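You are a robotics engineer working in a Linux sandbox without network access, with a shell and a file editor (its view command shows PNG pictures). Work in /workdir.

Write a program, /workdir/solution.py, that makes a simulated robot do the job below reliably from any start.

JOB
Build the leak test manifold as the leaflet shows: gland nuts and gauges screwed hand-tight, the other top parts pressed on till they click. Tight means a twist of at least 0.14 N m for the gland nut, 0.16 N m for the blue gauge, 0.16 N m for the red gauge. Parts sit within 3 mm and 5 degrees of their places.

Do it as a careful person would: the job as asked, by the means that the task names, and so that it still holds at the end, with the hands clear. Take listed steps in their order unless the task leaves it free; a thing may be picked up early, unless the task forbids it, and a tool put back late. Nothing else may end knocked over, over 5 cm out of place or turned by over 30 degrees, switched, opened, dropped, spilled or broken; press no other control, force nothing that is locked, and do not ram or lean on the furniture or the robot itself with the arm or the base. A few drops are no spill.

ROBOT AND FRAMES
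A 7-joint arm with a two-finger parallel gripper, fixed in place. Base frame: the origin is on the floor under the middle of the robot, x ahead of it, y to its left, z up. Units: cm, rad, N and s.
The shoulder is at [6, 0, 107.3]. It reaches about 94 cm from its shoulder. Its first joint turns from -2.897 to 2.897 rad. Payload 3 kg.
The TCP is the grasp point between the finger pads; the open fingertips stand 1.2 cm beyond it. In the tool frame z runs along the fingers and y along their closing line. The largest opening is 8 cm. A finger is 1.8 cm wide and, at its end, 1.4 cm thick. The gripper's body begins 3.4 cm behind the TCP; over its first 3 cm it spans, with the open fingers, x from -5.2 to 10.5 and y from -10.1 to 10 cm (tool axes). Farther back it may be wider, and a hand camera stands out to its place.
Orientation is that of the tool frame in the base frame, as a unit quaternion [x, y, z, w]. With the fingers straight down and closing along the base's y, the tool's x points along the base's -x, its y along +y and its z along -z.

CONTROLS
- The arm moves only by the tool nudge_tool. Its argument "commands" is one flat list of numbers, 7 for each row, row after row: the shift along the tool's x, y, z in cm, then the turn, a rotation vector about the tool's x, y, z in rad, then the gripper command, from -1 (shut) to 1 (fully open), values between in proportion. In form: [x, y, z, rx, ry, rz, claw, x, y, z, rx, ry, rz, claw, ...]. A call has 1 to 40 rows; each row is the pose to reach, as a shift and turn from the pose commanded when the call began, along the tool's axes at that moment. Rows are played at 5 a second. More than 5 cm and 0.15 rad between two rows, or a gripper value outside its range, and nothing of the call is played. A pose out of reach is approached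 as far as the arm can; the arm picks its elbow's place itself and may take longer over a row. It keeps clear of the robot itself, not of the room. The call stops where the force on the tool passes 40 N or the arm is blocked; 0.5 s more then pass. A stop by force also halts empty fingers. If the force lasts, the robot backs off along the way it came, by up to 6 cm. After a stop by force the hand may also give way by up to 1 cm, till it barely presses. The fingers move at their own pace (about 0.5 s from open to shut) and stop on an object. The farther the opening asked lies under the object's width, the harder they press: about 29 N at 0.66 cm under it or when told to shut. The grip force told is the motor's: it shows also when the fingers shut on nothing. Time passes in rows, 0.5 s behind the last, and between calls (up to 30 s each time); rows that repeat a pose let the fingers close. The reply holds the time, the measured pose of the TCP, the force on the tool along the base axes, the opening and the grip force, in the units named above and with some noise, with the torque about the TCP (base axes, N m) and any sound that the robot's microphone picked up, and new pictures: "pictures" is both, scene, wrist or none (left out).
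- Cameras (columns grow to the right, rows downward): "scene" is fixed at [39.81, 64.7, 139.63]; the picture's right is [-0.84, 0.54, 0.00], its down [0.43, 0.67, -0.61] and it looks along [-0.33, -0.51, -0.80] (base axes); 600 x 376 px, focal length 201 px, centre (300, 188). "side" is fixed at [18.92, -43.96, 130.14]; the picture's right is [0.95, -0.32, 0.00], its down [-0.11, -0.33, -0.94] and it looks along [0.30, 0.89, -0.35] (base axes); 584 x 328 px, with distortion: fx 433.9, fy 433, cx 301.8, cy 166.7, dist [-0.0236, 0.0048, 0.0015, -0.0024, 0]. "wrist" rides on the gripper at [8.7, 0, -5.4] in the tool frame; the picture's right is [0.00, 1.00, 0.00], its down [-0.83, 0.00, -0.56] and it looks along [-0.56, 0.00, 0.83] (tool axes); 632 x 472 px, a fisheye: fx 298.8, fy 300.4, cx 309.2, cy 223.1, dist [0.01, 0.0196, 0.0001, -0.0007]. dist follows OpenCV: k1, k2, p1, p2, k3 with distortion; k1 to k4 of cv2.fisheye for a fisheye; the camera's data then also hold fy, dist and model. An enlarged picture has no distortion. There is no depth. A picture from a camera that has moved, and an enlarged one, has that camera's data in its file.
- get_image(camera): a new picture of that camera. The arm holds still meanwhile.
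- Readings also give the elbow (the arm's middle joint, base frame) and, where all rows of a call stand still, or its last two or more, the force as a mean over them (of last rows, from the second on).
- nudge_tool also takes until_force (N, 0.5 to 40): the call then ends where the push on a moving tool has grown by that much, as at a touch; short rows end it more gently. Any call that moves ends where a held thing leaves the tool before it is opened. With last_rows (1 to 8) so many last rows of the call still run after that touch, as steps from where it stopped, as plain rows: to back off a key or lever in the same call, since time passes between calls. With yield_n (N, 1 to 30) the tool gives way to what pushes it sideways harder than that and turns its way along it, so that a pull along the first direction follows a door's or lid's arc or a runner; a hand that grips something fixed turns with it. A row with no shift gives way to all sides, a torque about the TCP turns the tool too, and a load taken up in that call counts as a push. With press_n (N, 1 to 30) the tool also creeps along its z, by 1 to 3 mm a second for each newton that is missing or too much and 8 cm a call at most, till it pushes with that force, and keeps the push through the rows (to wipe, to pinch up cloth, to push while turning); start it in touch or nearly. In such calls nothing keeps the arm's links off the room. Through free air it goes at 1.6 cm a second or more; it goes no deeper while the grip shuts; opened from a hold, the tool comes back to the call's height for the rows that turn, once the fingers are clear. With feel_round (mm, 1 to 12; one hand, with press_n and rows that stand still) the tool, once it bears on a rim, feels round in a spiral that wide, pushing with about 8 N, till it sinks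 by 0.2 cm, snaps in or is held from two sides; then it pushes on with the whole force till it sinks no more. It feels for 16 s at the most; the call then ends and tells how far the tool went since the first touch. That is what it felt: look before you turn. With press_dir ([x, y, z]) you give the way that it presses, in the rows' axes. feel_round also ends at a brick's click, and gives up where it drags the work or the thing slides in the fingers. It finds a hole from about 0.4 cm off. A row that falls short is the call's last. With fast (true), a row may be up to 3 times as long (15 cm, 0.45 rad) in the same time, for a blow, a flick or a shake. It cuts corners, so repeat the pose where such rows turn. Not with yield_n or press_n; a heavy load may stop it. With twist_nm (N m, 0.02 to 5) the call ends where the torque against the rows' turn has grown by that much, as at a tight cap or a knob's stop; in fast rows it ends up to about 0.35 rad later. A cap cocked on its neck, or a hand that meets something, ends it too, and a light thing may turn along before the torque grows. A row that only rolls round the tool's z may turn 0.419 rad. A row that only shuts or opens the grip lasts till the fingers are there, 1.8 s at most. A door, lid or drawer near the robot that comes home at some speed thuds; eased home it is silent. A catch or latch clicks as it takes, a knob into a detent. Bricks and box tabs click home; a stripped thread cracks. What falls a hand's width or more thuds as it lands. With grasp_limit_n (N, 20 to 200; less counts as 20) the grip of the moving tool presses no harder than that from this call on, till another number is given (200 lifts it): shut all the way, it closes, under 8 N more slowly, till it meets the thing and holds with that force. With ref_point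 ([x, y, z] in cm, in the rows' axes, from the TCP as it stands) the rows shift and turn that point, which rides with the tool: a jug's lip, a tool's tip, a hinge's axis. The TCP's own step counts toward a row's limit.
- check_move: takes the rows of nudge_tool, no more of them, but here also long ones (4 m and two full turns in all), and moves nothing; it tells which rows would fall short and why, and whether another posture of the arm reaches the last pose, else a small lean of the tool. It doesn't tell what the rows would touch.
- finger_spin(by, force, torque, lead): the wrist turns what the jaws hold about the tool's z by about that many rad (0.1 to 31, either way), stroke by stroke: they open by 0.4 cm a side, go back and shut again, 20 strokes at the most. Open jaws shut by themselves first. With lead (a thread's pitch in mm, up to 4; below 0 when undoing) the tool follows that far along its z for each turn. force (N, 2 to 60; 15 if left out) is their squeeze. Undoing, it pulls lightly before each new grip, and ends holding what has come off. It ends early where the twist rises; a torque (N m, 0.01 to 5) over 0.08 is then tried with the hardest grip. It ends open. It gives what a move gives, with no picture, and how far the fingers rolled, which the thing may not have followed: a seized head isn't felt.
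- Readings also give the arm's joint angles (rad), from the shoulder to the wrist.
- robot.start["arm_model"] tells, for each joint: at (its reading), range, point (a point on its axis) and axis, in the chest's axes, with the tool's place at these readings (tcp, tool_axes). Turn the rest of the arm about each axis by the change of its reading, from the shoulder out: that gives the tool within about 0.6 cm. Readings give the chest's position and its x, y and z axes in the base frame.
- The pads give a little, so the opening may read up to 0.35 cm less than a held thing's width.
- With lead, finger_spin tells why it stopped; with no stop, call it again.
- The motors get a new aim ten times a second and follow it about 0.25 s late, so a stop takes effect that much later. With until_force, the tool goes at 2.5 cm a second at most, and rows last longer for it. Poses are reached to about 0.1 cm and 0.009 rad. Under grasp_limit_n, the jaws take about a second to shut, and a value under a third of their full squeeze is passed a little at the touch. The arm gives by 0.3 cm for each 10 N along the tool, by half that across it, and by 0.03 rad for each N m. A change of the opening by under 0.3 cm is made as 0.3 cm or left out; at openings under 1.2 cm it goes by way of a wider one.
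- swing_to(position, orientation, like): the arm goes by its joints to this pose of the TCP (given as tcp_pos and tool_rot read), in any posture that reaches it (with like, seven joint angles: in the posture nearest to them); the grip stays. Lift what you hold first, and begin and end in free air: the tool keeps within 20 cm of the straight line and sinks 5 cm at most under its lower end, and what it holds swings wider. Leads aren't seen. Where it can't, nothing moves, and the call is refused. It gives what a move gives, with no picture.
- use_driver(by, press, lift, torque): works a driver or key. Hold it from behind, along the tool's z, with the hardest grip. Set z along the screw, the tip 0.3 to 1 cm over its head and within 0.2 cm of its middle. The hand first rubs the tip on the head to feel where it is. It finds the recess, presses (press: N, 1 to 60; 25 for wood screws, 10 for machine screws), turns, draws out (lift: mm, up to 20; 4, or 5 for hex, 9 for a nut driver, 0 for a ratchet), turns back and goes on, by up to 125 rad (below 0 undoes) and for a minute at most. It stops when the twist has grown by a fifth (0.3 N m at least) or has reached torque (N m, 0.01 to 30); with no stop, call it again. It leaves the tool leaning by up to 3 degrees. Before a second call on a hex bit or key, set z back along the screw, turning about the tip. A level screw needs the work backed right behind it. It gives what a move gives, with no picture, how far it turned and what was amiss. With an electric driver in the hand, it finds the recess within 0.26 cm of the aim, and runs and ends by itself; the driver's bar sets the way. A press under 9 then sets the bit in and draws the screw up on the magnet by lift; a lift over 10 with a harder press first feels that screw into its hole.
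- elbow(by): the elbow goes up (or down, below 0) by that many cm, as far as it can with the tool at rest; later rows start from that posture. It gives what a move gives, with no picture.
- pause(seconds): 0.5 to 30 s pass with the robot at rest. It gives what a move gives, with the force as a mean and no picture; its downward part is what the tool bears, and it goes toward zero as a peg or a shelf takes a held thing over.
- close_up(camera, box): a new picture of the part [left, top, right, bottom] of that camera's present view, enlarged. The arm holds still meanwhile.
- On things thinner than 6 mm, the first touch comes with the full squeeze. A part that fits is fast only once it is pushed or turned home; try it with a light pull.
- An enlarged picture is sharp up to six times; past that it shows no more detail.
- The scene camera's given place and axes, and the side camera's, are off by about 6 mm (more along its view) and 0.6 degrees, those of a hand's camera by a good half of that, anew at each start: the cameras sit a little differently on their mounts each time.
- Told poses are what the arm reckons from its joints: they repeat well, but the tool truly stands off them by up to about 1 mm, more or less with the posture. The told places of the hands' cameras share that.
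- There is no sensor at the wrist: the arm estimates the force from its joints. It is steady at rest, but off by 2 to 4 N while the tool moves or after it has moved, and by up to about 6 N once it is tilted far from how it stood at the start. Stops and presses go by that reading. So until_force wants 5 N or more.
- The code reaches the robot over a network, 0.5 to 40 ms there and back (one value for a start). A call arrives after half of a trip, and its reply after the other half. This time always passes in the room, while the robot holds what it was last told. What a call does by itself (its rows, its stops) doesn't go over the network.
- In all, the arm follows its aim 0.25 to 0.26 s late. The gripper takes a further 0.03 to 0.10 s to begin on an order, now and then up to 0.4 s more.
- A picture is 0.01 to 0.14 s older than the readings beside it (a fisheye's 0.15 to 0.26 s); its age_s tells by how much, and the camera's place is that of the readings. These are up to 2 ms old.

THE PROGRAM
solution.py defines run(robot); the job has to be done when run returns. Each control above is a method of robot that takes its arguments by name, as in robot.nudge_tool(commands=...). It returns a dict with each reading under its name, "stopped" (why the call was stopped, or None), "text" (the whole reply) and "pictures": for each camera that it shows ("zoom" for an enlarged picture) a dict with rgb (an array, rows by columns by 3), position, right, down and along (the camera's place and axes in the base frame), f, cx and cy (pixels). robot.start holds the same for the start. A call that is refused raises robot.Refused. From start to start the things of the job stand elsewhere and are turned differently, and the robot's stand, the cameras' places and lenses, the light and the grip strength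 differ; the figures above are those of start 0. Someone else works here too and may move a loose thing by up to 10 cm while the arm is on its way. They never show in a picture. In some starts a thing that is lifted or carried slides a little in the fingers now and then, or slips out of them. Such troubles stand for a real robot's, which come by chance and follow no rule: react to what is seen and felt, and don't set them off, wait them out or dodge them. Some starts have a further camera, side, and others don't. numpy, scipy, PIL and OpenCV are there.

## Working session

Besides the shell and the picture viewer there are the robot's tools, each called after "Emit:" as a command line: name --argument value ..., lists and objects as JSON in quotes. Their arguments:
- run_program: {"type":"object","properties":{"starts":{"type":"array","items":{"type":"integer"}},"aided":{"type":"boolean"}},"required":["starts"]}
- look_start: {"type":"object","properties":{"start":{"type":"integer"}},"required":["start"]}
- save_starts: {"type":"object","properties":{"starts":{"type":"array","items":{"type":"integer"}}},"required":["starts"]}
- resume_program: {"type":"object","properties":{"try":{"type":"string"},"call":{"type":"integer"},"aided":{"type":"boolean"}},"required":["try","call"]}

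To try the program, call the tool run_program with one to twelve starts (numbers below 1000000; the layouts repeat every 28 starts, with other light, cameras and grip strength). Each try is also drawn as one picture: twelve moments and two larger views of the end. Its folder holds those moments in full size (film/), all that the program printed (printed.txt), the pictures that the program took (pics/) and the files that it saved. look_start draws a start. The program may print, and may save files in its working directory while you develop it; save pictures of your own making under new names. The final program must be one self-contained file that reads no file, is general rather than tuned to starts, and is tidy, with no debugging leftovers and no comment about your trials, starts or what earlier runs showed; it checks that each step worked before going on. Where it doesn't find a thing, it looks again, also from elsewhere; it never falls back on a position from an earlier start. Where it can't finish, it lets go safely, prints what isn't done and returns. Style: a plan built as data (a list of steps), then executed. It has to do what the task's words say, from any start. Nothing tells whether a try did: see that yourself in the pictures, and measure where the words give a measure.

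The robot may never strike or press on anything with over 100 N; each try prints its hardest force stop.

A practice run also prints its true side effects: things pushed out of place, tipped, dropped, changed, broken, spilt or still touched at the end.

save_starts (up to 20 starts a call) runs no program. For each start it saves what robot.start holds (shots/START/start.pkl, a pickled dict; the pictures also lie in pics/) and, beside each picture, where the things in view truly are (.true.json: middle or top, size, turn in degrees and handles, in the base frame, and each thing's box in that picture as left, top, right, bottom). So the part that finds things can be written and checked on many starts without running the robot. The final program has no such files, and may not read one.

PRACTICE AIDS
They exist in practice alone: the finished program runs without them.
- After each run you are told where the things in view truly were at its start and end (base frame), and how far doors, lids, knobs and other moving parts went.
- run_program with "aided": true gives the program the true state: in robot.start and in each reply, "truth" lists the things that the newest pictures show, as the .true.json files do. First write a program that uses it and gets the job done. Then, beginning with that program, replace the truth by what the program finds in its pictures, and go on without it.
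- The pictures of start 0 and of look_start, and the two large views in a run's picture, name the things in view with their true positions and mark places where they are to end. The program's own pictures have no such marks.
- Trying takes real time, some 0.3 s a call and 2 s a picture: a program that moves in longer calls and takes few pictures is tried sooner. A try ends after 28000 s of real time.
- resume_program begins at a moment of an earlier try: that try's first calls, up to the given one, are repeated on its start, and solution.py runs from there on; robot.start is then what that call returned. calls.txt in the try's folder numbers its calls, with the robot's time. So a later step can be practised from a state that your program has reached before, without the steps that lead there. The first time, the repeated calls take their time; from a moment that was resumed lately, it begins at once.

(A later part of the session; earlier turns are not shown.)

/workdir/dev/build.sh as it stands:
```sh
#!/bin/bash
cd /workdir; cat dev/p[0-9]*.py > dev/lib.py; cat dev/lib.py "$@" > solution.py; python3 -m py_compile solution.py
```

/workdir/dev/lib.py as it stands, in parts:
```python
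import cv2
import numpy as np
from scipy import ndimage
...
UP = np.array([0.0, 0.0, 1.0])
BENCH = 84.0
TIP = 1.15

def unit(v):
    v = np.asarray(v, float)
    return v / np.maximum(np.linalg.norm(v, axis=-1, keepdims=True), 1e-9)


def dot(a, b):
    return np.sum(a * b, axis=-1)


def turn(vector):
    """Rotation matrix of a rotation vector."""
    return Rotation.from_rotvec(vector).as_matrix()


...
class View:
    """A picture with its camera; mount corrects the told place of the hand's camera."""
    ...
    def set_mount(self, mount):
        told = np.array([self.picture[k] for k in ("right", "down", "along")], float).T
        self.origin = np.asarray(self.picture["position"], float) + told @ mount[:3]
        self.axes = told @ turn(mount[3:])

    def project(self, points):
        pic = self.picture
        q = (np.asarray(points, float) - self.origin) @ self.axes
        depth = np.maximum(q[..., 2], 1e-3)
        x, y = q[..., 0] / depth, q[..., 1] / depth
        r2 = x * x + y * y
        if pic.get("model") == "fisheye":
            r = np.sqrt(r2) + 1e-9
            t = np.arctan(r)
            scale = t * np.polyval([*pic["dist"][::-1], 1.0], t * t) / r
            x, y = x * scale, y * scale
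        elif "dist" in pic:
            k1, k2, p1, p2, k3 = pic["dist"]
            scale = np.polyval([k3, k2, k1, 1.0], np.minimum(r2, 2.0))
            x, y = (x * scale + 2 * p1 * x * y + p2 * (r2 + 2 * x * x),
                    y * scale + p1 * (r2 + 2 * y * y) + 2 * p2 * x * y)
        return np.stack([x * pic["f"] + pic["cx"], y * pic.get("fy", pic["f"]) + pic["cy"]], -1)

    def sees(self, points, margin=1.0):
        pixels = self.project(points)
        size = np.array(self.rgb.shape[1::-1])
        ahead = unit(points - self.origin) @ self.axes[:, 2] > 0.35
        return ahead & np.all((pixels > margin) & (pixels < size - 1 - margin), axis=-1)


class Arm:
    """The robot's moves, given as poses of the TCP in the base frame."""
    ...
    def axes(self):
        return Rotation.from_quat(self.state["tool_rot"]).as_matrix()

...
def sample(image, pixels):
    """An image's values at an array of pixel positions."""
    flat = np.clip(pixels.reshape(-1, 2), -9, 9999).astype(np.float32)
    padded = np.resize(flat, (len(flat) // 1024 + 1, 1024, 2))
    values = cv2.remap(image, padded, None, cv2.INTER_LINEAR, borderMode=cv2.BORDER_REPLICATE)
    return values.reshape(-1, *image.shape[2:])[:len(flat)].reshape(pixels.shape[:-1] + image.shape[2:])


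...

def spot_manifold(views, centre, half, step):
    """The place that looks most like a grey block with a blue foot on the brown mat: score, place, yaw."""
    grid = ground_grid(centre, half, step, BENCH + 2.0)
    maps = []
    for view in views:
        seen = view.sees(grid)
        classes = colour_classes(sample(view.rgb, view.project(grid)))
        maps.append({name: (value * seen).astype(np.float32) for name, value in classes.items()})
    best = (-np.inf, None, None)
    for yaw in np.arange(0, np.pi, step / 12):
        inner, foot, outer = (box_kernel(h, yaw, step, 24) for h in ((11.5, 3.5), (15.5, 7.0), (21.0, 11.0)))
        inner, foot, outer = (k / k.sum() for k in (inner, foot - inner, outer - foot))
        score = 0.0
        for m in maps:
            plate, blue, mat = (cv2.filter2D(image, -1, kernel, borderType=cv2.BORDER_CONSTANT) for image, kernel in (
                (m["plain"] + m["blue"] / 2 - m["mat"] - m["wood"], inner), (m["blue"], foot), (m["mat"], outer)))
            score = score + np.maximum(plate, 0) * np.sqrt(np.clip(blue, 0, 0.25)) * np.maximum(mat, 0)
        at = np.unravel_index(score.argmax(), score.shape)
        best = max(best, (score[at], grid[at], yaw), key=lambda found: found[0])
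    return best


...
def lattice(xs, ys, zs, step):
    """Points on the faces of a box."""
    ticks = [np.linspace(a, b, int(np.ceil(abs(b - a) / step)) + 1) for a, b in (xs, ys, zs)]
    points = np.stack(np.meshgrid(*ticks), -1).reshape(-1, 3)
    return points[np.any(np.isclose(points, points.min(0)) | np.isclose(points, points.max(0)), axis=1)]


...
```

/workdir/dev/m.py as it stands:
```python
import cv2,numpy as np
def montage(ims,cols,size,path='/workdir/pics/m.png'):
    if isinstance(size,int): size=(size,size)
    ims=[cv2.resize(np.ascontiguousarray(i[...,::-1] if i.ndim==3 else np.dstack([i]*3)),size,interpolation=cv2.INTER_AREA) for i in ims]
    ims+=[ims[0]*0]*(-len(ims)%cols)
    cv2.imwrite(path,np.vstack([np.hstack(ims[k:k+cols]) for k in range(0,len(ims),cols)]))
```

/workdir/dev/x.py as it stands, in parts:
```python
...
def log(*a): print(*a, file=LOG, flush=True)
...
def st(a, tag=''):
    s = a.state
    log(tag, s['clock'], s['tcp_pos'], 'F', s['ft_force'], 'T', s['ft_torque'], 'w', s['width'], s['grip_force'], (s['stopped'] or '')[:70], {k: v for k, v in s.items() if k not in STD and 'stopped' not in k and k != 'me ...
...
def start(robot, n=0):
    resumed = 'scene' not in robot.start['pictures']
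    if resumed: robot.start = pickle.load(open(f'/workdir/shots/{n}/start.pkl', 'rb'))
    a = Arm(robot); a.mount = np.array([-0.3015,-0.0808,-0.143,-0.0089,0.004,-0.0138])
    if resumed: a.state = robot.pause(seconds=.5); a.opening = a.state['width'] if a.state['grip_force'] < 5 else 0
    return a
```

Emit:
run_program --starts '[9,14,17,18,20,22,26]' --aided true

```text
start 9: the program ran to its end; ended at 73 s after 61 calls; force stops 0; side effects: none; picture: runs/017_start9/film.png
truly, at the start (base frame, cm): valve seat middle [8.0, 50.1, 84.8], turned 81.0 degrees; valve spindle middle [-2.5, 62.5, 85.9], turned -25.0 degrees; valve seat middle [0.2, 53.4, 84.8], turned -29.0 degrees; valve spindle middle [25.3, 31.8, 85.9], turned -76.0 degrees; valve seat middle [16.6, 48.2, 84.8], turned -44.0 degrees; valve spindle middle [19.6, 51.8, 85.9], turned 88.0 degrees; gauze strainer middle [-8.0, 63.4, 85.3], turned 13.0 degrees; gland nut middle [4.0, 66.7, 84.9], turned -75.0 degrees; gland nut middle [21.5, 73.0, 84.9], turned 72.0 degrees; gland nut middle [-3.7, 75.9, 84.9], turned 130.0 degrees; sight ring middle [-4.4, 68.0, 84.9], turned -41.0 degrees; safety vent middle [26.3, 70.0, 84.9], turned 160.0 degrees; blue gauge middle [34.9, 55.6, 86.4], turned -52.0 degrees; red gauge middle [44.5, 44.5, 86.6], turned 46.0 degrees; blue coupler middle [3.6, 75.3, 85.4], turned 66.0 degrees; red coupler middle [3.6, 58.6, 85.5], turned -79.0 degrees
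truly, at the end (base frame, cm): valve seat middle [8.0, 50.1, 84.8], turned 81.0 degrees; valve spindle middle [-2.5, 62.5, 85.9], turned -25.0 degrees; valve seat middle [0.2, 53.4, 84.8], turned -29.0 degrees; valve spindle middle [25.3, 31.8, 85.9], turned -76.0 degrees; valve seat middle [16.6, 48.2, 84.8], turned -44.0 degrees; valve spindle middle [19.6, 51.8, 85.9], turned 88.0 degrees; gauze strainer middle [-8.0, 63.4, 85.3], turned 13.0 degrees; gland nut middle [4.0, 66.7, 84.9], turned -75.0 degrees; gland nut middle [21.5, 73.0, 84.9], turned 72.0 degrees; gland nut middle [-3.7, 75.9, 84.9], turned 130.0 degrees; sight ring middle [-4.4, 68.0, 84.9], turned -41.0 degrees; safety vent middle [26.3, 70.0, 84.9], turned 160.0 degrees; blue gauge middle [34.9, 55.6, 86.4], turned -52.0 degrees; red gauge middle [44.5, 44.5, 86.6], turned 46.0 degrees; blue coupler middle [3.6, 75.3, 85.4], turned 66.0 degrees; red coupler middle [3.6, 58.6, 85.5], turned -79.0 degrees

start 14: the program ran to its end; ended at 76 s after 63 calls; force stops 0; side effects: none; picture: runs/017_start14/film.png
truly, at the start (base frame, cm): valve spindle middle [20.9, -46.2, 85.9], turned 22.0 degrees; valve seat middle [55.9, -48.6, 84.8], turned 113.0 degrees; valve spindle middle [26.4, -44.6, 85.9], turned 5.0 degrees; valve seat middle [51.1, -38.1, 84.8], turned 115.0 degrees; valve spindle middle [38.4, -44.6, 85.9], turned 66.0 degrees; gauze strainer middle [38.7, -62.7, 85.3], turned 120.0 degrees; gland nut middle [62.0, -55.5, 84.9], turned 153.0 degrees; gland nut middle [61.3, -47.1, 84.9], turned 10.0 degrees; gland nut middle [29.3, -39.9, 84.9], turned 22.0 degrees; sight ring middle [43.8, -41.4, 84.9], turned -88.0 degrees; safety vent middle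 [17.8, -33.4, 84.9], turned -116.0 degrees; blue gauge middle [19.9, -39.2, 86.4], turned 88.0 degrees; red gauge middle [8.9, -66.5, 86.6], turned -4.0 degrees; blue coupler middle [57.2, -34.3, 85.4], turned 35.0 degrees; red coupler middle [65.0, -36.3, 85.5], turned 168.0 degrees; blue handwheel middle [41.6, -35.0, 85.2], turned -39.0 degrees
truly, at the end (base frame, cm): valve seat middle [43.3, -62.8, 84.8], turned -98.0 degrees; valve spindle middle [20.9, -46.2, 85.9], turned 22.0 degrees; valve seat middle [55.9, -48.6, 84.8], turned 113.0 degrees; valve spindle middle [26.4, -44.6, 85.9], turned 5.0 degrees; valve seat middle [51.1, -38.1, 84.8], turned 115.0 degrees; valve spindle middle [38.4, -44.6, 85.9], turned 66.0 degrees; gauze strainer middle [38.7, -62.7, 85.3], turned 120.0 degrees; gland nut middle [62.0, -55.5, 84.9], turned 153.0 degrees; gland nut middle [61.3, -47.1, 84.9], turned 10.0 degrees; gland nut middle [29.3, -39.9, 84.9], turned 22.0 degrees; sight ring middle [43.8, -41.4, 84.9], turned -88.0 degrees; safety vent middle [17.8, -33.4, 84.9], turned -116.0 degrees; blue gauge middle [19.9, -39.2, 86.4], turned 88.0 degrees; red gauge middle [8.9, -66.5, 86.6], turned -4.0 degrees; blue coupler middle [57.2, -34.3, 85.4], turned 35.0 degrees; red coupler middle [65.0, -36.3, 85.5], turned 168.0 degrees

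start 17: the program ran to its end; ended at 71 s after 61 calls; force stops 0; side effects: none; picture: runs/017_start17/film.png
truly, at the start (base frame, cm): valve seat middle [31.1, 44.1, 84.8], turned -129.0 degrees; valve spindle middle [54.1, 26.5, 85.9], turned 48.0 degrees; valve seat middle [69.6, 38.4, 84.8], turned 102.0 degrees; valve spindle middle [59.9, 48.7, 85.9], turned 49.0 degrees; valve seat middle [58.1, 21.6, 84.8], turned -102.0 degrees; valve spindle middle [54.0, 32.2, 85.9], turned 137.0 degrees; gauze strainer middle [42.9, 54.3, 85.3], turned 172.0 degrees; gland nut middle [57.7, 28.6, 84.9], turned 51.0 degrees; gland nut middle [40.6, 64.4, 84.9], turned 87.0 degrees; gland nut middle [47.1, 20.3, 84.9], turned 159.0 degrees; sight ring middle [40.6, 40.5, 84.9], turned 172.0 degrees; safety vent middle [41.8, 32.4, 84.9], turned -69.0 degrees; blue gauge middle [82.7, 19.3, 86.6], turned -138.0 degrees; red gauge middle [61.3, 10.4, 86.4], turned -64.0 degrees; blue coupler middle [48.8, 27.5, 85.4], turned 20.0 degrees; red coupler middle [36.5, 48.2, 85.5], turned -1.0 degrees
truly, at the end (base frame, cm): valve seat middle [31.1, 44.1, 84.8], turned -129.0 degrees; valve spindle middle [54.1, 26.5, 85.9], turned 48.0 degrees; valve seat middle [69.6, 38.4, 84.8], turned 102.0 degrees; valve spindle middle [59.9, 48.7, 85.9], turned 49.0 degrees; valve seat middle [58.1, 21.6, 84.8], turned -102.0 degrees; valve spindle middle [54.0, 32.2, 85.9], turned 137.0 degrees; gauze strainer middle [42.9, 54.3, 85.3], turned 172.0 degrees; gland nut middle [57.7, 28.6, 84.9], turned 51.0 degrees; gland nut middle [40.6, 64.4, 84.9], turned 87.0 degrees; gland nut middle [47.1, 20.3, 84.9], turned 159.0 degrees; sight ring middle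 [40.6, 40.5, 84.9], turned 172.0 degrees; safety vent middle [41.8, 32.4, 84.9], turned -69.0 degrees; blue gauge middle [82.7, 19.3, 86.6], turned -138.0 degrees; red gauge middle [61.3, 10.4, 86.4], turned -64.0 degrees; blue coupler middle [48.8, 27.5, 85.4], turned 20.0 degrees; red coupler middle [36.5, 48.2, 85.5], turned -1.0 degrees

start 18: the program ran to its end; ended at 69 s after 60 calls; force stops 0; side effects: none; picture: runs/017_start18/film.png
truly, at the start (base frame, cm): valve seat middle [44.0, 38.9, 84.8], turned 93.0 degrees; valve spindle middle [39.8, 58.0, 85.9], turned 178.0 degrees; valve seat middle [49.5, 21.5, 84.8], turned -48.0 degrees; valve spindle middle [39.0, 8.4, 85.9], turned -117.0 degrees; valve seat middle [69.3, 26.6, 84.7], turned 106.0 degrees; valve spindle middle [47.0, 44.7, 85.9], turned 126.0 degrees; gauze strainer middle [39.4, 48.0, 85.3], turned -88.0 degrees; gland nut middle [54.4, 52.3, 84.9], turned 34.0 degrees; gland nut middle [45.7, 56.1, 84.9], turned -15.0 degrees; gland nut middle [46.3, 27.9, 84.9], turned 56.0 degrees; sight ring middle [67.0, 47.9, 84.9], turned -82.0 degrees; safety vent middle [46.2, 14.0, 84.9], turned 107.0 degrees; blue gauge middle [66.0, 15.4, 86.4], turned -36.0 degrees; red gauge middle [54.2, 7.5, 87.1], turned -90.0 degrees; blue coupler middle [67.3, 37.6, 85.4], turned -134.0 degrees; red coupler middle [63.4, 57.2, 85.5], turned -61.0 degrees
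truly, at the end (base frame, cm): valve seat middle [44.0, 38.9, 84.8], turned 93.0 degrees; valve spindle middle [39.8, 58.0, 85.9], turned 178.0 degrees; valve seat middle [49.5, 21.5, 84.8], turned -48.0 degrees; valve spindle middle [39.0, 8.4, 85.9], turned -117.0 degrees; valve seat middle [69.3, 26.6, 84.7], turned 106.0 degrees; valve spindle middle [47.0, 44.7, 85.9], turned 126.0 degrees; gauze strainer middle [39.4, 48.0, 85.3], turned -88.0 degrees; gland nut middle [54.4, 52.3, 84.9], turned 34.0 degrees; gland nut middle [45.7, 56.1, 84.9], turned -15.0 degrees; gland nut middle [46.3, 27.9, 84.9], turned 56.0 degrees; sight ring middle [67.0, 47.9, 84.9], turned -82.0 degrees; safety vent middle [46.2, 14.0, 84.9], turned 107.0 degrees; blue gauge middle [66.0, 15.4, 86.4], turned -36.0 degrees; red gauge middle [54.2, 7.5, 87.1], turned -90.0 degrees; blue coupler middle [67.3, 37.6, 85.4], turned -134.0 degrees; red coupler middle [63.4, 57.2, 85.5], turned -61.0 degrees

start 20: the program ran to its end; ended at 76 s after 63 calls; force stops 0; side effects: none; picture: runs/017_start20/film.png
truly, at the start (base frame, cm): valve seat middle [41.5, 51.6, 84.8], turned -96.0 degrees; valve spindle middle [54.5, 67.1, 85.9], turned 127.0 degrees; valve seat middle [60.7, 62.8, 84.8], turned -26.0 degrees; valve spindle middle [42.9, 30.2, 85.9], turned 152.0 degrees; valve seat middle [55.0, 61.9, 84.8], turned 125.0 degrees; valve spindle middle [63.8, 41.0, 85.9], turned 78.0 degrees; gauze strainer middle [43.6, 55.2, 85.3], turned -117.0 degrees; gland nut middle [44.6, 45.3, 84.9], turned -167.0 degrees; gland nut middle [38.6, 66.1, 84.9], turned 39.0 degrees; gland nut middle [45.2, 72.2, 84.9], turned -13.0 degrees; sight ring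 middle [37.8, 45.8, 84.9], turned -132.0 degrees; safety vent middle [59.1, 9.9, 84.7], turned 94.0 degrees; blue gauge middle [36.3, 35.3, 86.4], turned -112.0 degrees; red gauge middle [55.4, 24.6, 86.0], turned 35.0 degrees; blue coupler middle [31.9, 53.0, 85.4], turned 134.0 degrees; red coupler middle [49.1, 62.7, 85.5], turned -8.0 degrees
truly, at the end (base frame, cm): valve seat middle [41.5, 51.6, 84.8], turned -96.0 degrees; valve spindle middle [54.5, 67.1, 85.9], turned 127.0 degrees; valve seat middle [60.7, 62.8, 84.8], turned -26.0 degrees; valve spindle middle [42.9, 30.2, 85.9], turned 152.0 degrees; valve seat middle [55.0, 61.9, 84.8], turned 125.0 degrees; valve spindle middle [63.8, 41.0, 85.9], turned 78.0 degrees; gauze strainer middle [43.6, 55.2, 85.3], turned -117.0 degrees; gland nut middle [44.6, 45.3, 84.9], turned -167.0 degrees; gland nut middle [38.6, 66.1, 84.9], turned 39.0 degrees; gland nut middle [45.2, 72.2, 84.9], turned -13.0 degrees; sight ring middle [37.8, 45.8, 84.9], turned -132.0 degrees; safety vent middle [59.1, 9.9, 84.7], turned 94.0 degrees; blue gauge middle [36.3, 35.3, 86.4], turned -112.0 degrees; red gauge middle [55.4, 24.6, 86.0], turned 35.0 degrees; blue coupler middle [31.9, 53.0, 85.4], turned 134.0 degrees; red coupler middle [49.1, 62.7, 85.5], turned -8.0 degrees

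start 22: the program ran to its end; ended at 88 s after 64 calls; force stops 0; side effects: none; picture: runs/017_start22/film.png
truly, at the start (base frame, cm): valve seat middle [42.2, 23.4, 84.8], turned -92.0 degrees; valve spindle middle [64.1, 23.5, 85.9], turned 3.0 degrees; valve seat middle [31.3, 29.5, 84.8], turned 32.0 degrees; valve spindle middle [38.8, 37.6, 85.9], turned -8.0 degrees; valve seat middle [66.9, 36.6, 84.8], turned -135.0 degrees; valve spindle middle [71.6, 51.5, 85.9], turned -140.0 degrees; gauze strainer middle [36.3, 25.0, 85.3], turned -177.0 degrees; gland nut middle [37.5, 32.4, 84.9], turned 88.0 degrees; gland nut middle [59.1, 52.0, 84.9], turned -143.0 degrees; gland nut middle [39.5, 41.5, 84.9], turned -92.0 degrees; sight ring middle [31.4, 36.0, 84.9], turned 60.0 degrees; safety vent middle [69.8, 26.8, 84.9], turned -69.0 degrees; blue gauge middle [81.3, 29.7, 86.4], turned 6.0 degrees; red gauge middle [77.0, 49.6, 86.0], turned -12.0 degrees; blue coupler middle [55.2, 28.7, 85.4], turned 156.0 degrees; red coupler middle [34.5, 43.6, 85.5], turned -2.0 degrees
truly, at the end (base frame, cm): valve seat middle [42.2, 23.4, 84.8], turned -92.0 degrees; valve spindle middle [64.1, 23.5, 85.9], turned 3.0 degrees; valve seat middle [31.3, 29.5, 84.8], turned 32.0 degrees; valve spindle middle [38.8, 37.6, 85.9], turned -8.0 degrees; valve seat middle [66.9, 36.6, 84.8], turned -135.0 degrees; valve spindle middle [71.6, 51.5, 85.9], turned -140.0 degrees; gauze strainer middle [36.3, 25.0, 85.3], turned -177.0 degrees; gland nut middle [37.5, 32.4, 84.9], turned 88.0 degrees; gland nut middle [59.1, 52.0, 84.9], turned -143.0 degrees; gland nut middle [39.5, 41.5, 84.9], turned -92.0 degrees; sight ring middle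 [31.4, 36.0, 84.9], turned 60.0 degrees; safety vent middle [69.8, 26.8, 84.9], turned -69.0 degrees; blue gauge middle [81.3, 29.7, 86.4], turned 6.0 degrees; red gauge middle [77.0, 49.6, 86.0], turned -12.0 degrees; blue coupler middle [55.2, 28.7, 85.4], turned 156.0 degrees; red coupler middle [34.5, 43.6, 85.5], turned -2.0 degrees

start 26: the program ran to its end; ended at 102 s after 69 calls; force stops 0; side effects: none; picture: runs/017_start26/film.png
truly, at the start (base frame, cm): valve seat middle [63.2, 29.2, 84.8], turned 124.0 degrees; valve spindle middle [70.4, -1.0, 85.9], turned 138.0 degrees; valve seat middle [60.5, 12.0, 84.8], turned -105.0 degrees; valve spindle middle [73.1, -2.7, 85.9], turned 45.0 degrees; valve seat middle [78.0, 17.0, 84.8], turned -14.0 degrees; valve spindle middle [87.7, 3.7, 85.9], turned 57.0 degrees; gauze strainer middle [43.8, 19.4, 85.3], turned 129.0 degrees; gland nut middle [50.3, 8.9, 84.9], turned -76.0 degrees; gland nut middle [50.3, 24.3, 84.9], turned -38.0 degrees; gland nut middle [53.1, 31.9, 84.9], turned 87.0 degrees; sight ring middle [59.2, 34.4, 84.9], turned -79.0 degrees; safety vent middle [62.7, 0.5, 84.9], turned 38.0 degrees; blue gauge middle [68.3, -8.9, 86.4], turned -153.0 degrees; red gauge middle [97.2, -0.5, 86.4], turned 57.0 degrees; blue coupler middle [54.5, 13.6, 85.4], turned 164.0 degrees; red coupler middle [54.1, 2.7, 85.5], turned 171.0 degrees
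truly, at the end (base frame, cm): valve seat middle [63.2, 29.2, 84.8], turned 124.0 degrees; valve spindle middle [70.4, -1.0, 85.9], turned 138.0 degrees; valve seat middle [60.5, 12.0, 84.8], turned -105.0 degrees; valve spindle middle [73.1, -2.7, 85.9], turned 45.0 degrees; valve seat middle [78.0, 17.0, 84.8], turned -14.0 degrees; valve spindle middle [87.7, 3.7, 85.9], turned 57.0 degrees; gauze strainer middle [43.8, 19.4, 85.3], turned 129.0 degrees; gland nut middle [50.3, 8.9, 84.9], turned -76.0 degrees; gland nut middle [50.3, 24.3, 84.9], turned -38.0 degrees; gland nut middle [53.1, 31.9, 84.9], turned 87.0 degrees; sight ring middle [59.2, 34.4, 84.9], turned -79.0 degrees; safety vent middle [62.7, 0.5, 84.9], turned 38.0 degrees; blue gauge middle [68.3, -8.9, 86.4], turned -153.0 degrees; red gauge middle [97.2, -0.5, 86.4], turned 57.0 degrees; blue coupler middle [54.5, 13.6, 85.4], turned 164.0 degrees; red coupler middle [54.1, 2.7, 85.5], turned 171.0 degrees
```

```bash
cd /workdir/dev && cat >> m.py <<'E'
import pickle,glob,re
def dataset():
    out={}
    for f in sorted(glob.glob('/workdir/runs/01[5-7]_start*/data.pkl')): out[int(re.search(r'start(\d+)',f).group(1))]=f
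    return dict(sorted(out.items()))
def load(s): return pickle.load(open(dataset()[s],'rb'))
E
python3 - <<'E'
from m import *
ims=[]
names=['valve seat','valve spindle','gland nut','gauze strainer','sight ring','safety vent','blue gauge','red coupler']
for s in (7,8,11,18,20):
    d=load(s)
    for n in names:
        c=[v for v in d['views'] if v['tag']=='close' and v['of']['name']==n]
        c.sort(key=lambda v:-v['of']['tilt'])
        im=c[0]['pic']['rgb'] if c else np.zeros((632,632,3),'u1')
        k=60 if 'gauge' in n or 'coupler' in n else 160
        ims.append(im[k:-k,k:-k])
montage(ims,8,190)
E
```

```text
(no output)
```

View /workdir/pics/m.png

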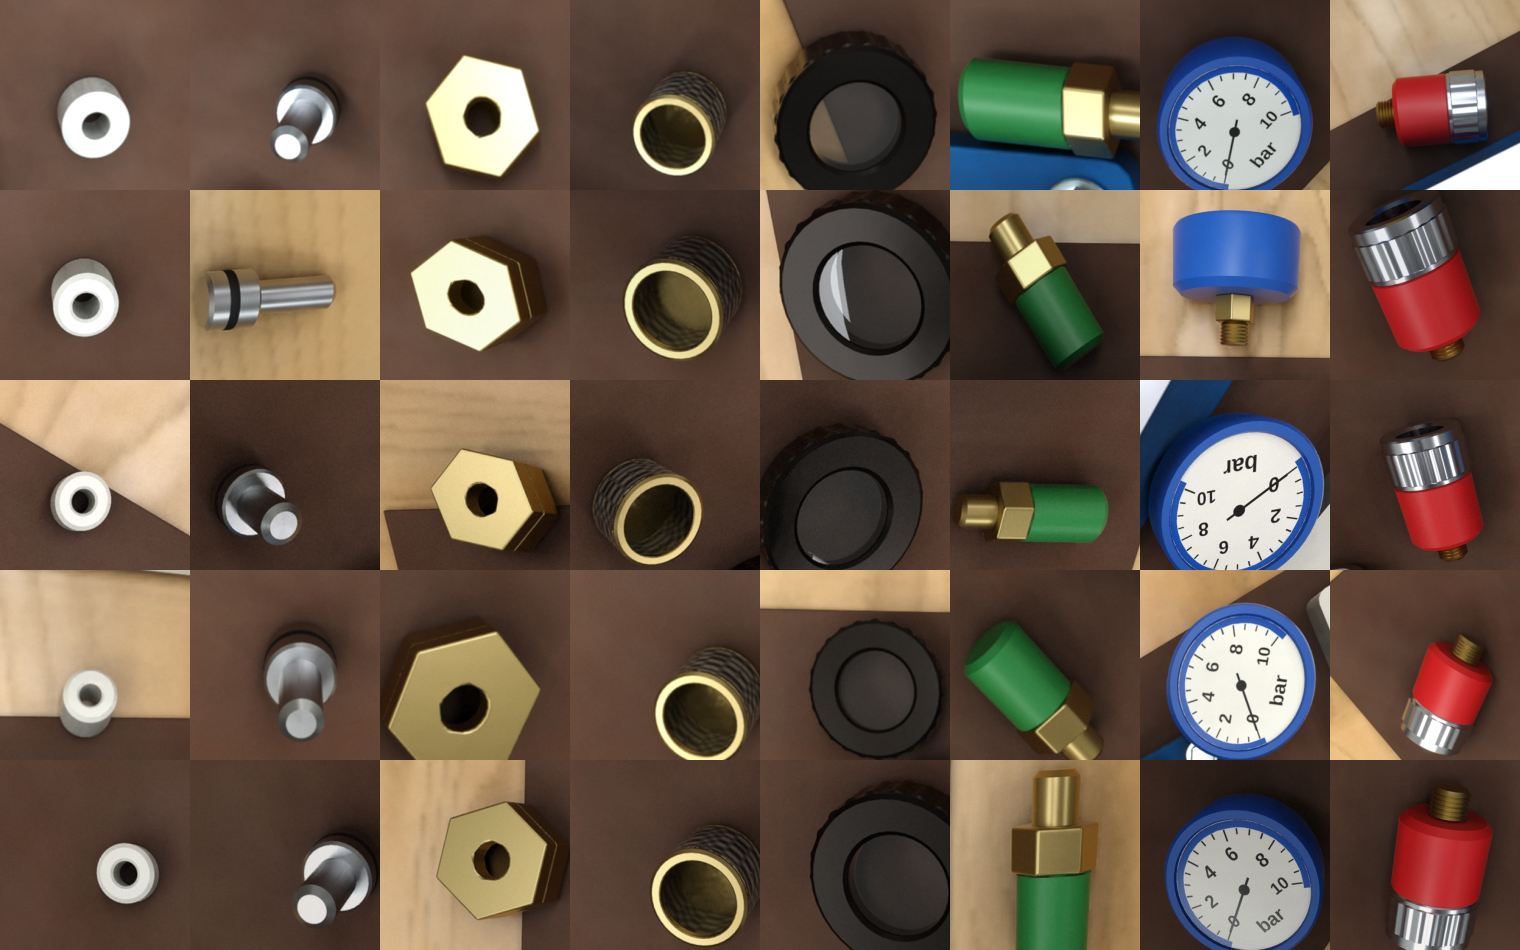

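```bash
cd /workdir/dev && python3 - <<'E'
s=open('p0_geometry.py').read()
s=s.replace('''import cv2
import numpy''','''from functools import cached_property

import cv2
import numpy''')
s=s.replace('''    def project(self, points):''','''    @cached_property
    def shade(self):
        """Log colours, in which an edge is as strong in shadow as in light."""
        return cv2.GaussianBlur(np.log(self.rgb.astype(np.float32) + 12), (0, 0), 0.8)

    def project(self, points):''')
s=s.replace("TIP = 1.15","MAT = BENCH + 0.2\nPLATE = MAT + 4.4\nTIP = 1.15")
s+='''

class Frame:
    """A place and a turn about the vertical."""

    def __init__(self, place, yaw):
        self.place, self.yaw, self.axes = np.array(place, float), yaw, turn(yaw * UP)

    def at(self, points):
        return self.place + np.asarray(points, float) @ self.axes.T

    def local(self, points):
        return (points - self.place) @ self.axes

    def moved(self, change):
        return Frame(self.place + [change[0], change[1], 0.0], self.yaw + change[2])
'''
open('p0_geometry.py','w').write(s)
E
cat > p4_fit.py <<'E'


def circle(centre, radius, count=32):
    """A level circle as pairs of close points, which give its place and direction."""
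    angles = np.linspace(0, 2 * np.pi, count, endpoint=False)[:, None] + [0.0, 0.01]
    return np.asarray(centre, float) + radius * np.stack([np.cos(angles), np.sin(angles), 0 * angles], -1)


def outline(corners, count=24):
    """A polygon's sides as pairs of close points."""
    corners = np.asarray(corners, float)
    along = (np.linspace(0.08, 0.92, count)[:, None] + [0.0, 0.001])[..., None]
    return np.concatenate([a + along * (b - a) for a, b in zip(corners, np.roll(corners, 1, 0))])


def rectangle(u, v, height=0.0):
    return np.array([[-u, -v, height], [u, -v, height], [u, v, height], [-u, v, height]])


def edge_strength(view, blur):
    slopes = [cv2.Sobel(view.shade, -1, dx, 1 - dx, scale=0.125) for dx in (0, 1)]
    return cv2.GaussianBlur(np.minimum(np.linalg.norm(np.dstack(slopes), axis=-1) / 0.15, 1.0), (0, 0), blur)


def find_edges(view, curve, reach):
    """For each point of a curve the nearest strong edge across it: pixel, normal and weight."""
    pixels = view.project(curve)
    normals = unit(pixels[:, 1] - pixels[:, 0])[:, ::-1] * [1, -1]
    steps = np.arange(-reach - 1, reach + 1.01, 0.5)
    profile = sample(view.shade, pixels[:, :1] + steps[:, None] * normals[:, None])
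    slope = np.linalg.norm(profile[:, 2:] - profile[:, :-2], axis=-1)
    peaks = slope[:, 1:-1] * (slope[:, 1:-1] >= np.maximum(slope[:, 2:], slope[:, :-2]))
    best = (np.sqrt(peaks) * np.exp(-0.5 * (steps[2:-2] / reach) ** 2)).argmax(1)
    rows = np.arange(len(best))
    before, top, after = (slope[rows, best + k] for k in range(3))
    shift = steps[2:-2][best] + 0.25 * np.clip((after - before) / (2 * top - before - after + 1e-9), -1, 1)
    weight = np.clip(peaks[rows, best] / 0.1 - 0.2, 0, 1) * view.sees(curve[:, 0], reach)
    return pixels[:, 0] + shift[:, None] * normals, normals, weight


def edge_misses(view, curve, edges):
    pixels, normals, weight = edges
    return dot(view.project(curve[:, 0]) - pixels, normals) * weight


def edge_support(view, curve, within=1.0):
    """The share of a curve that lies on edges of the picture."""
    edges = find_edges(view, curve, 3 * within)
    return np.mean(edges[2] * (np.abs(edge_misses(view, curve, (*edges[:2], 1.0))) < within))


def solve(misses, guess, scale):
    return least_squares(misses, guess, loss="cauchy", f_scale=scale, x_scale="jac", max_nfev=12).x


def search_frame(views, tests, frame, spans, step):
    """The frame nearby in which the tests' points fall on the highest values of their images."""
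    length = max(np.abs(points).max() for _, points in tests)
    shifts = lattice((-spans[0], spans[0]), (-spans[1], spans[1]), (0, 0), step) @ frame.axes.T
    best = (-np.inf, frame)
    for change in np.linspace(-spans[2], spans[2], 2 * int(np.ceil(spans[2] * length / step / 2)) + 1):
        turned = frame.moved([0, 0, change])
        score = 0.0
        for images, points in tests:
            spread = shifts[:, None] + turned.at(points)
            for view, image in zip(views, images):
                score = score + (sample(image, view.project(spread)) * view.sees(spread)).mean(1) / len(views)
        best = max(best, (score.max(), Frame(frame.place + shifts[score.argmax()], turned.yaw)), key=lambda b: b[0])
    return best


def fit_frame(views, curve, frame, reaches):
    for reach in reaches:
        edges = [find_edges(view, frame.at(curve), reach) for view in views]
        frame = frame.moved(solve(lambda change: np.concatenate([
            edge_misses(view, frame.moved(change).at(curve), found) for view, found in zip(views, edges)]),
            np.zeros(3), max(0.5, reach / 5)))
    return frame


VALVES = [(-9.0, -2.8, 0.72), (0.0, -2.8, 0.72), (9.0, -2.8, 0.72)]
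VENT_PORT, STRAINER_PORT = (4.5, -2.8, 0.0), (0.0, 2.8, 0.5)
GAUGE_PORTS = [(-5.8, 2.8, 0.0), (5.8, 2.8, 0.0)]
NIPPLES = [(-11.3, 2.8, 1.5), (11.3, 2.8, 1.5)]
MANIFOLD_EDGES = np.concatenate(
    [circle(at, radius) for at in VALVES for radius in (0.75, 1.0)] + [circle(at, 0.65) for at in GAUGE_PORTS]
    + [circle(STRAINER_PORT, 0.95), circle(STRAINER_PORT, 1.2), circle(VENT_PORT, 0.5)]
    + [circle(NIPPLES[0], 0.5), circle(NIPPLES[1], 0.65), outline(rectangle(13.0, 5.2))])


def match_manifold(view, frame, span):
    """The manifold's frame as this picture shows it, and how well it fits."""
    pixel = np.linalg.norm(frame.place - view.origin) / view.picture["f"]
    tests = [([edge_strength(view, 0.12 / pixel)], MANIFOLD_EDGES[::4, 0])]
    frame = search_frame([view], tests, frame, (span, span, span / 20), 0.25)[1]
    frame = fit_frame([view], MANIFOLD_EDGES, frame, np.maximum(np.array([0.2, 0.12, 0.1]) / pixel, 1.5))
    return edge_support(view, frame.at(MANIFOLD_EDGES), max(0.06 / pixel, 0.7)), frame


def calibrate(views, frame):
    """The hand camera's mount and the manifold's frame that agree with all these pictures."""
    frames = [match_manifold(view, frame, 1.8)[1] for view in views]

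    def misses(x):
        for view in views:
            view.set_mount(x[:6])
        curve = frame.moved(x[6:]).at(MANIFOLD_EDGES)
        return np.concatenate([edge_misses(view, curve, found) for view, found in zip(views, edges)]
                              + [x[:3], 50 * x[3:6]])

    x = np.zeros(9)
    for reach, scale in ((3, 8.0), (3, 1.0), (2, 0.5), (2, 0.5)):
        edges = [find_edges(view, own.at(MANIFOLD_EDGES), reach) for view, own in zip(views, frames)]
        x = solve(misses, x, scale)
        x = solve(misses, x, min(scale, 1.0))
        misses(x)
        frames = [frame.moved(x[6:])] * len(views)
    return x[:6], frames[0]
E
./build.sh; cat > t4.py <<'E'
from lib import *
from m import *
import time
out={}
for s in dataset():
    d=load(s); V=[(v['tag'],View(v['pic'])) for v in d['views']]
    full=V[0][1]; t0=time.time()
    r=[match_manifold(full,Frame([*d['centre'][:2],PLATE],d['yaw']+k),4) for k in (0,np.pi)]
    f=max(r,key=lambda x:x[0])[1]; t1=time.time()
    M=[v for t,v in V if t=='manifold']
    m,g=calibrate(M+[full],f); sup=[edge_support(v,g.at(MANIFOLD_EDGES)) for v in M]
    out[s]=(m,g.place,g.yaw)
    for v in M+[full]: v.set_mount(np.zeros(6))
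    m2,g2=calibrate([M[1],M[-1],full],f)
    print(s,'%.2f %.2f'%(r[0][0],r[1][0]),(f.place-d['centre'])[:2].round(1),m.round(3),np.round(sup,2),'| 2v',(m2-m)[:3].round(2),(g2.place-g.place)[:2].round(2),'%.1f %.1f'%(t1-t0,time.time()-t1))
pickle.dump(out,open('calib.pkl','wb'))
E
python3 t4.py
```

```text
0 0.61 0.14 [ 1.  -0.1] [-0.347  0.063 -0.299 -0.004  0.004 -0.01 ] [0.72 0.83 0.8  0.72] | 2v [ 0.03  0.02 -0.  ] [ 0.01 -0.01] 0.5 0.8
1 0.69 0.22 [0.1 1.2] [-0.583  0.212 -0.028 -0.005  0.01   0.005] [0.71 0.85 0.72 0.64] | 2v [0.11 0.16 0.05] [0.01 0.07] 0.5 0.7
2 0.34 0.17 [0.6 0.3] [-0.285 -0.346  0.196 -0.001  0.008  0.009] [0.81 0.82 0.8  0.74] | 2v [ 0.09  0.01 -0.  ] [0.01 0.01] 0.4 0.7
4 0.39 0.15 [1.3 0.4] [ 0.097 -0.111  0.275 -0.008  0.001 -0.005] [0.76 0.77 0.75 0.71] | 2v [ 0.11  0.02 -0.01] [0.02 0.03] 0.4 0.7
5 0.37 0.13 [ 0.5 -0.9] [-0.463 -0.424  0.474 -0.009  0.011 -0.007] [0.63 0.77 0.73 0.7 ] | 2v [ 0.12 -0.05 -0.06] [0.03 0.02] 0.4 0.8
6 0.60 0.21 [ 1.7 -0.3] [-0.167 -0.527 -0.042 -0.002 -0.001 -0.007] [0.76 0.8  0.83 0.72] | 2v [ 0.06 -0.02 -0.03] [0.02 0.01] 0.4 0.7
7 0.36 0.12 [1.1 0.4] [-0.08  -0.157  0.383  0.002  0.003 -0.001] [0.78 0.7  0.69 0.77] | 2v [0.01 0.07 0.01] [-0.02  0.  ] 0.5 0.8
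8 0.40 0.13 [-0.6  0. ] [ 0.115 -0.065  0.608  0.     0.001 -0.008] [0.63 0.81 0.77 0.8 ] | 2v [-0.17  0.   -0.06] [-0.  0.] 0.4 0.8
9 0.63 0.23 [0.4 0.9] [-0.308 -0.003 -0.033 -0.001  0.004  0.002] [0.83 0.82 0.78 0.76] | 2v [ 0.12 -0.1  -0.03] [-0.01  0.01] 0.5 0.7
11 0.49 0.19 [-0.3  1.3] [ 0.09  -0.364  0.088 -0.005  0.001 -0.002] [0.75 0.76 0.77 0.69] | 2v [0.16 0.02 0.01] [-0.03  0.02] 0.4 0.7
12 0.35 0.19 [ 1.1 -0.5] [ 0.13   0.773  0.44   0.018 -0.003 -0.015] [0.41 0.31 0.42 0.38] | 2v [-0.45  0.03 -0.03] [-0.14 -0.05] 0.5 0.8
14 0.40 0.12 [-0.8 -1.3] [-0.283 -0.454  0.216 -0.006  0.006 -0.008] [0.75 0.79 0.77 0.75] | 2v [0.16 0.08 0.01] [ 0.02 -0.02] 0.5 0.7
17 0.52 0.16 [ 0.2 -0.4] [ 0.035 -0.18   0.036 -0.003  0.009 -0.004] [0.8  0.82 0.8  0.81] | 2v [-0.    0.04  0.01] [0.01 0.  ] 0.5 0.7
18 0.41 0.16 [-0.8 -0.9] [-0.274 -0.306 -0.257 -0.005  0.001  0.002] [0.67 0.7  0.69 0.76] | 2v [ 0.1  -0.04 -0.04] [0.02 0.01] 0.5 0.7
20 0.37 0.17 [ 0.1 -1. ] [-0.406 -0.397  0.327 -0.008 -0.001 -0.003] [0.73 0.85 0.76 0.7 ] | 2v [ 0.06 -0.03 -0.04] [0.01 0.02] 0.5 0.8
22 0.43 0.20 [0.7 1.5] [-0.033 -0.276  0.336 -0.    -0.003 -0.002] [0.79 0.73 0.75 0.75] | 2v [0.06 0.   0.  ] [0.   0.02] 0.4 0.7
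26 0.30 0.17 [2.5 0.5] [-0.145  0.65   0.797  0.005  0.022  0.001] [0.34 0.38 0.4  0.38] | 2v [-0.17  0.08 -0.36] [-0.07 -0.21] 0.4 0.9
```

```bash
cd /workdir/dev && python3 - <<'E'
s=open('p4_fit.py').read()
i=s.index('def calibrate')
s=s[:i]+'''def calibrate(views, frame):
    """The hand camera's mount and the manifold's frame that agree with all these pictures."""
    def misses(x):
        for view in views:
            view.set_mount(x[:6])
        curve = frame.moved(x[6:]).at(MANIFOLD_EDGES)
        return np.concatenate([edge_misses(view, curve, found) for view, found in zip(views, edges)]
                              + [x[:3], 50 * x[3:6]])

    x = np.zeros(9)
    for span in (2.0, 1.0, 0.5, 0, 0, 0):
        frames = [match_manifold(view, frame.moved(x[6:]), span)[1] if span else frame.moved(x[6:]) for view in views]
        edges = [find_edges(view, own.at(MANIFOLD_EDGES), 3 if span else 2) for view, own in zip(views, frames)]
        x = solve(misses, x, max(0.5, 3 * span))
        misses(x)
    return x[:6], frame.moved(x[6:])
'''
s=s.replace('''    frame = search_frame([view], tests, frame, (span, span, span / 20), 0.25)[1]
''','''    frame = max((search_frame([view], tests, Frame([*frame.place[:2], PLATE + rise], frame.yaw),
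                              (span, span, span / 20), 0.25) for rise in span * np.array([-0.3, 0, 0.3])),
                key=lambda found: found[0])[1]
''')
open('p4_fit.py','w').write(s)
E
./build.sh; sed -i 's/f=max(r,key=lambda x:x\[0\])\[1\]; /f=max(r,key=lambda x:x[0])[1]; f.place[2]=PLATE; /' t4.py; python3 t4.py | cut -c1-150 | grep -E "^(0|5|8|12|26) "
cat > t5.py <<'E'
from lib import *
import lib
from m import *
C=pickle.load(open('calib.pkl','rb'))
G=dict(u1=9.0,v1=-2.8,hb=.72,ri=.75,ro=1.,uv=4.5,vv=-2.8,rv=.5,ug=5.8,vg=2.8,rg=.65,vs=2.8,hs=.5,si=.95,so=1.2,un=11.3,vn=2.8,h1=1.5,h2=1.5,r1=.5,r2=.65,L=13.,W=5.2)
def curve(y):
    g=dict(zip(G,y))
    return np.concatenate([circle((k*g['u1'],g['v1'],g['hb']),r) for k in (-1,0,1) for r in (g['ri'],g['ro'])]+[circle((k*g['ug'],g['vg'],0),g['rg']) for k in (-1,1)]+[circle((0,g['vs'],g['hs']),g[r]) for r in ('si','so')]+[circle((g['uv'],g['vv'],0),g['rv']),circle((-g['un'],g['vn'],g['h1']),g['r1']),circle((g['un'],g['vn'],g['h2']),g['r2']),outline(rectangle(g['L'],g['W']))])
res=[]
for s in list(dataset())[:10]:
    d=load(s); m,p,yaw=C[s]; f=Frame(p,yaw); V=[View(v['pic'],m) for v in d['views'] if v['tag']=='manifold']
    x=np.r_[m,0,0,0,list(G.values())]
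    def mis(x):
        for v in V: v.set_mount(x[:6])
        c=f.moved(x[6:9]).at(curve(x[9:])); return np.concatenate([edge_misses(v,c,e) for v,e in zip(V,E)])
    for r in (3,2,2):
        E=[find_edges(v,f.moved(x[6:9]).at(curve(x[9:])),r) for v in V]; x=solve(mis,x,.5); mis(x)
    res.append(x[9:])
print({k:(round(a,3),round(b,3)) for k,a,b in zip(G,np.median(res,0).tolist(),np.std(res,0).tolist())})
E
python3 t5.py
```

```text
0 0.61 0.16 [ 1.  -0.1] [-0.34   0.055 -0.319 -0.005  0.003 -0.006] [0.73 0.83 0.73 0.74] | 2v [0.03 0.04 0.02] [ 0.01 -0.01] 1.4 2.0
5 0.37 0.12 [ 0.5 -0.9] [-0.475 -0.452  0.467 -0.011  0.01  -0.003] [0.69 0.77 0.75 0.73] | 2v [ 0.07 -0.02 -0.04] [0.02 0.01] 1.4 2.0
8 0.40 0.15 [-0.6  0. ] [ 0.031 -0.134  0.604 -0.003  0.002  0.001] [0.74 0.85 0.71 0.74] | 2v [ 0.08  0.01 -0.02] [-0.01  0.  ] 1.3 2.0
12 0.56 0.19 [ 1.  -0.3] [ 1.200e-02  9.700e-02  1.289e+00  0.000e+00 -1.000e-03 -1.000e-03] [0.71 0.82 0.63 0.67] | 2v [0.11 0.02 0.01] [0.04 0.  ] 1
26 0.38 0.20 [2.3 0.5] [ 0.092  0.302  1.535 -0.002  0.01   0.007] [0.71 0.66 0.68 0.69] | 2v [0.13 0.07 0.01] [0.02 0.02] 1.4 2.2
{'u1': (9.01, 0.023), 'v1': (-2.795, 0.019), 'hb': (0.77, 0.067), 'ri': (0.774, 0.01), 'ro': (1.05, 0.009), 'uv': (4.503, 0.014), 'vv': (-2.814, 0.015), 'rv': (0.518, 0.008), 'ug': (5.799, 0.026), 'vg': (2.805, 0.012), 'rg': (0.638, 0.009), 'vs': (2.799, 0.016), 'hs': (0.561, 0.11), 'si': (0.988, 0.018), 'so': (1.223, 0.01), 'un': (11.352, 0.041), 'vn': (2.826, 0.028), 'h1': (1.558, 0.087), 'h2': (1.576, 0.093), 'r1': (0.541, 0.009), 'r2': (0.686, 0.016), 'L': (13.121, 0.059), 'W': (5.22, 0.029)}
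```

```bash
cd /workdir/dev && cat >> m.py <<'E'
def draw(view,points,im=None,col=(0,255,0),r=1.):
    im=np.ascontiguousarray(view.rgb.copy()) if im is None else im
    for u in view.project(np.reshape(points,(-1,3))):
        if np.abs(u).max()<3000: cv2.circle(im,tuple((u*16).round().astype(int).tolist()),int(16*r),col,-1,cv2.LINE_AA,4)
    return im
E
cat > t6.py <<'E'
from lib import *
from m import *
C=pickle.load(open('calib.pkl','rb')); ims=[]
for s in (0,8,12,26):
    d=load(s); m,p,yaw=C[s]
    v=[v for v in d['views'] if v['tag']=='finger'][2]; st=v['state']; R=Rotation.from_quat(st['tool_rot']).as_matrix(); w=st['width']/2
    P=np.concatenate([outline([[.9,k*w,1.15],[.9,k*(w+.9),1.15],[.9,k*(w+.9),-.65],[.9,k*w,-.65]],8)[:,0] for k in (-1,1)])@R.T+st['tcp_pos']
    im=draw(View(v['pic'],m),P,r=2); ims.append(draw(View(v['pic']),P,im,(255,0,0),2)[100:420,60:-60])
for s in (0,8,12,26):
    d=load(s); m,p,yaw=C[s]
    v=[v for v in d['views'] if v['tag']=='close' and v['of']['name']=='gauze strainer'][0]
    P=circle(np.add(v['of']['centre'],[0,0,1.1]),.9)[:,0]
    im=draw(View(v['pic'],m),P,r=2); ims.append(draw(View(v['pic']),P,im,(255,0,0),2)[156:476,60:-60])
montage(ims,4,(384,240))
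E
python3 t6.py
```

```text
Traceback (most recent call last):
  File "/workdir/dev/t6.py", line 6, in <module>
    v=[v for v in d['views'] if v['tag']=='finger'][2]; st=v['state']; R=Rotation.from_quat(st['tool_rot']).as_matrix(); w=st['width']/2
                                                                                            ~~^^^^^^^^^^^^
KeyError: 'tool_rot'
```

View /workdir/pics/m.png

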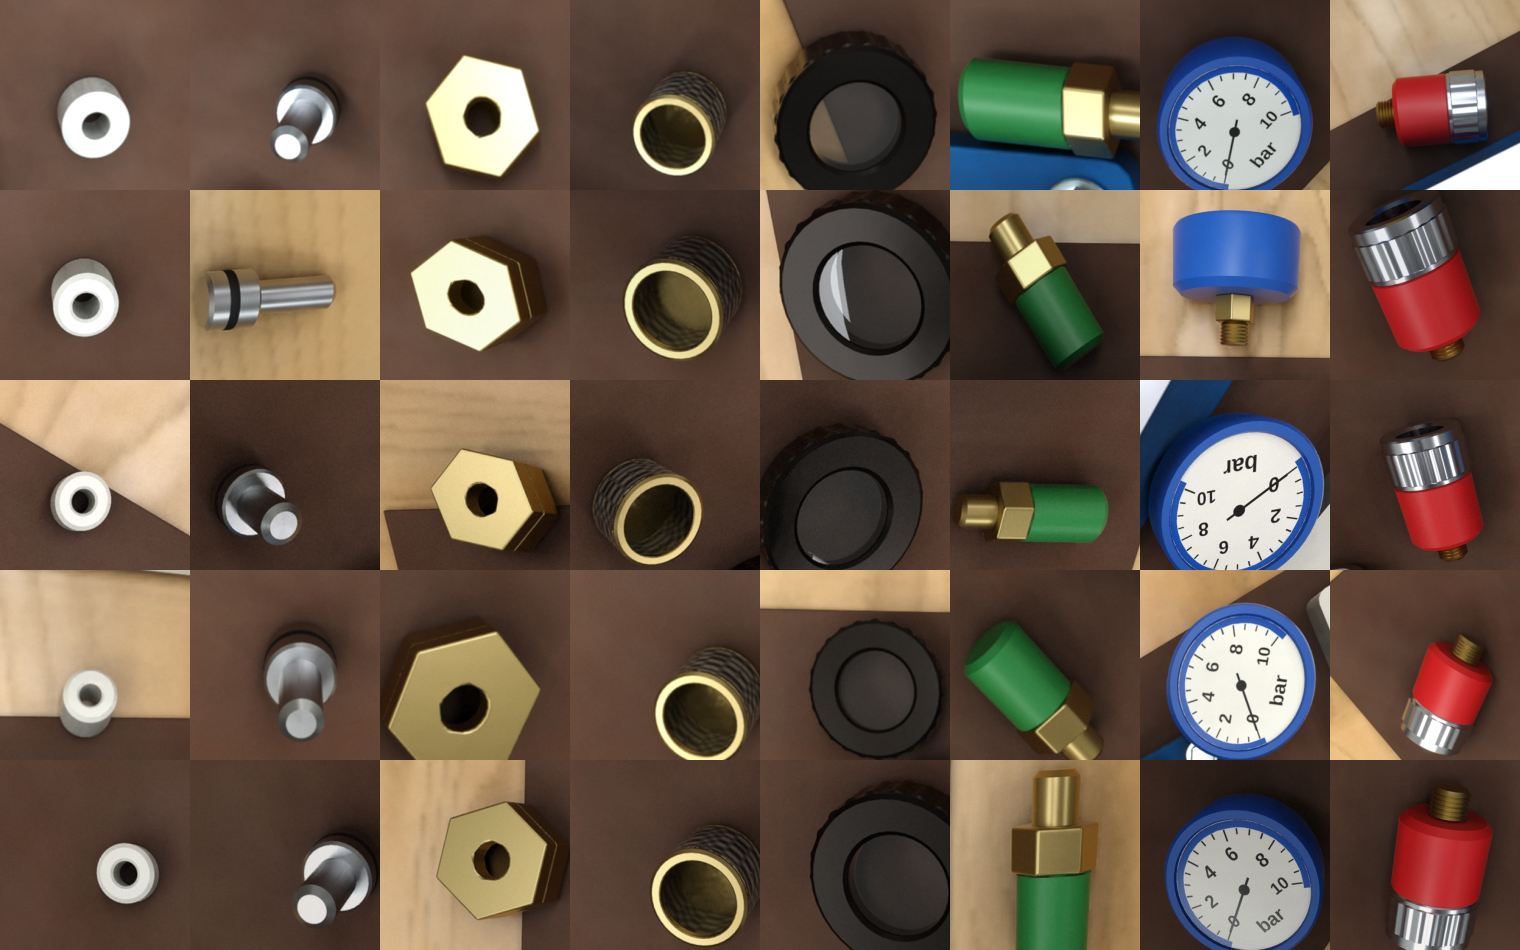

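```bash
cd /workdir/dev && cat >> m.py <<'E'
def arm_of(s):
    import lib
    class R: start=pickle.load(open(f'/workdir/shots/{s}/start.pkl','rb'))
    return lib.Arm(R)
def tool_of(a,pic):
    R=np.array([pic[k] for k in ('right','down','along')]).T@a.camera_axes.T
    return np.array(pic['position'])-R@a.camera_at,R
E
sed -i "s/st=v\['state'\]; R=Rotation.from_quat(st\['tool_rot'\]).as_matrix(); w=st\['width'\]\/2/tp,R=tool_of(arm_of(s),v['pic']); w=1./; s/+st\['tcp_pos'\]/+tp/" t6.py && rm -f ../pics/m.png && python3 t6.py
```

```text
(no output)
```

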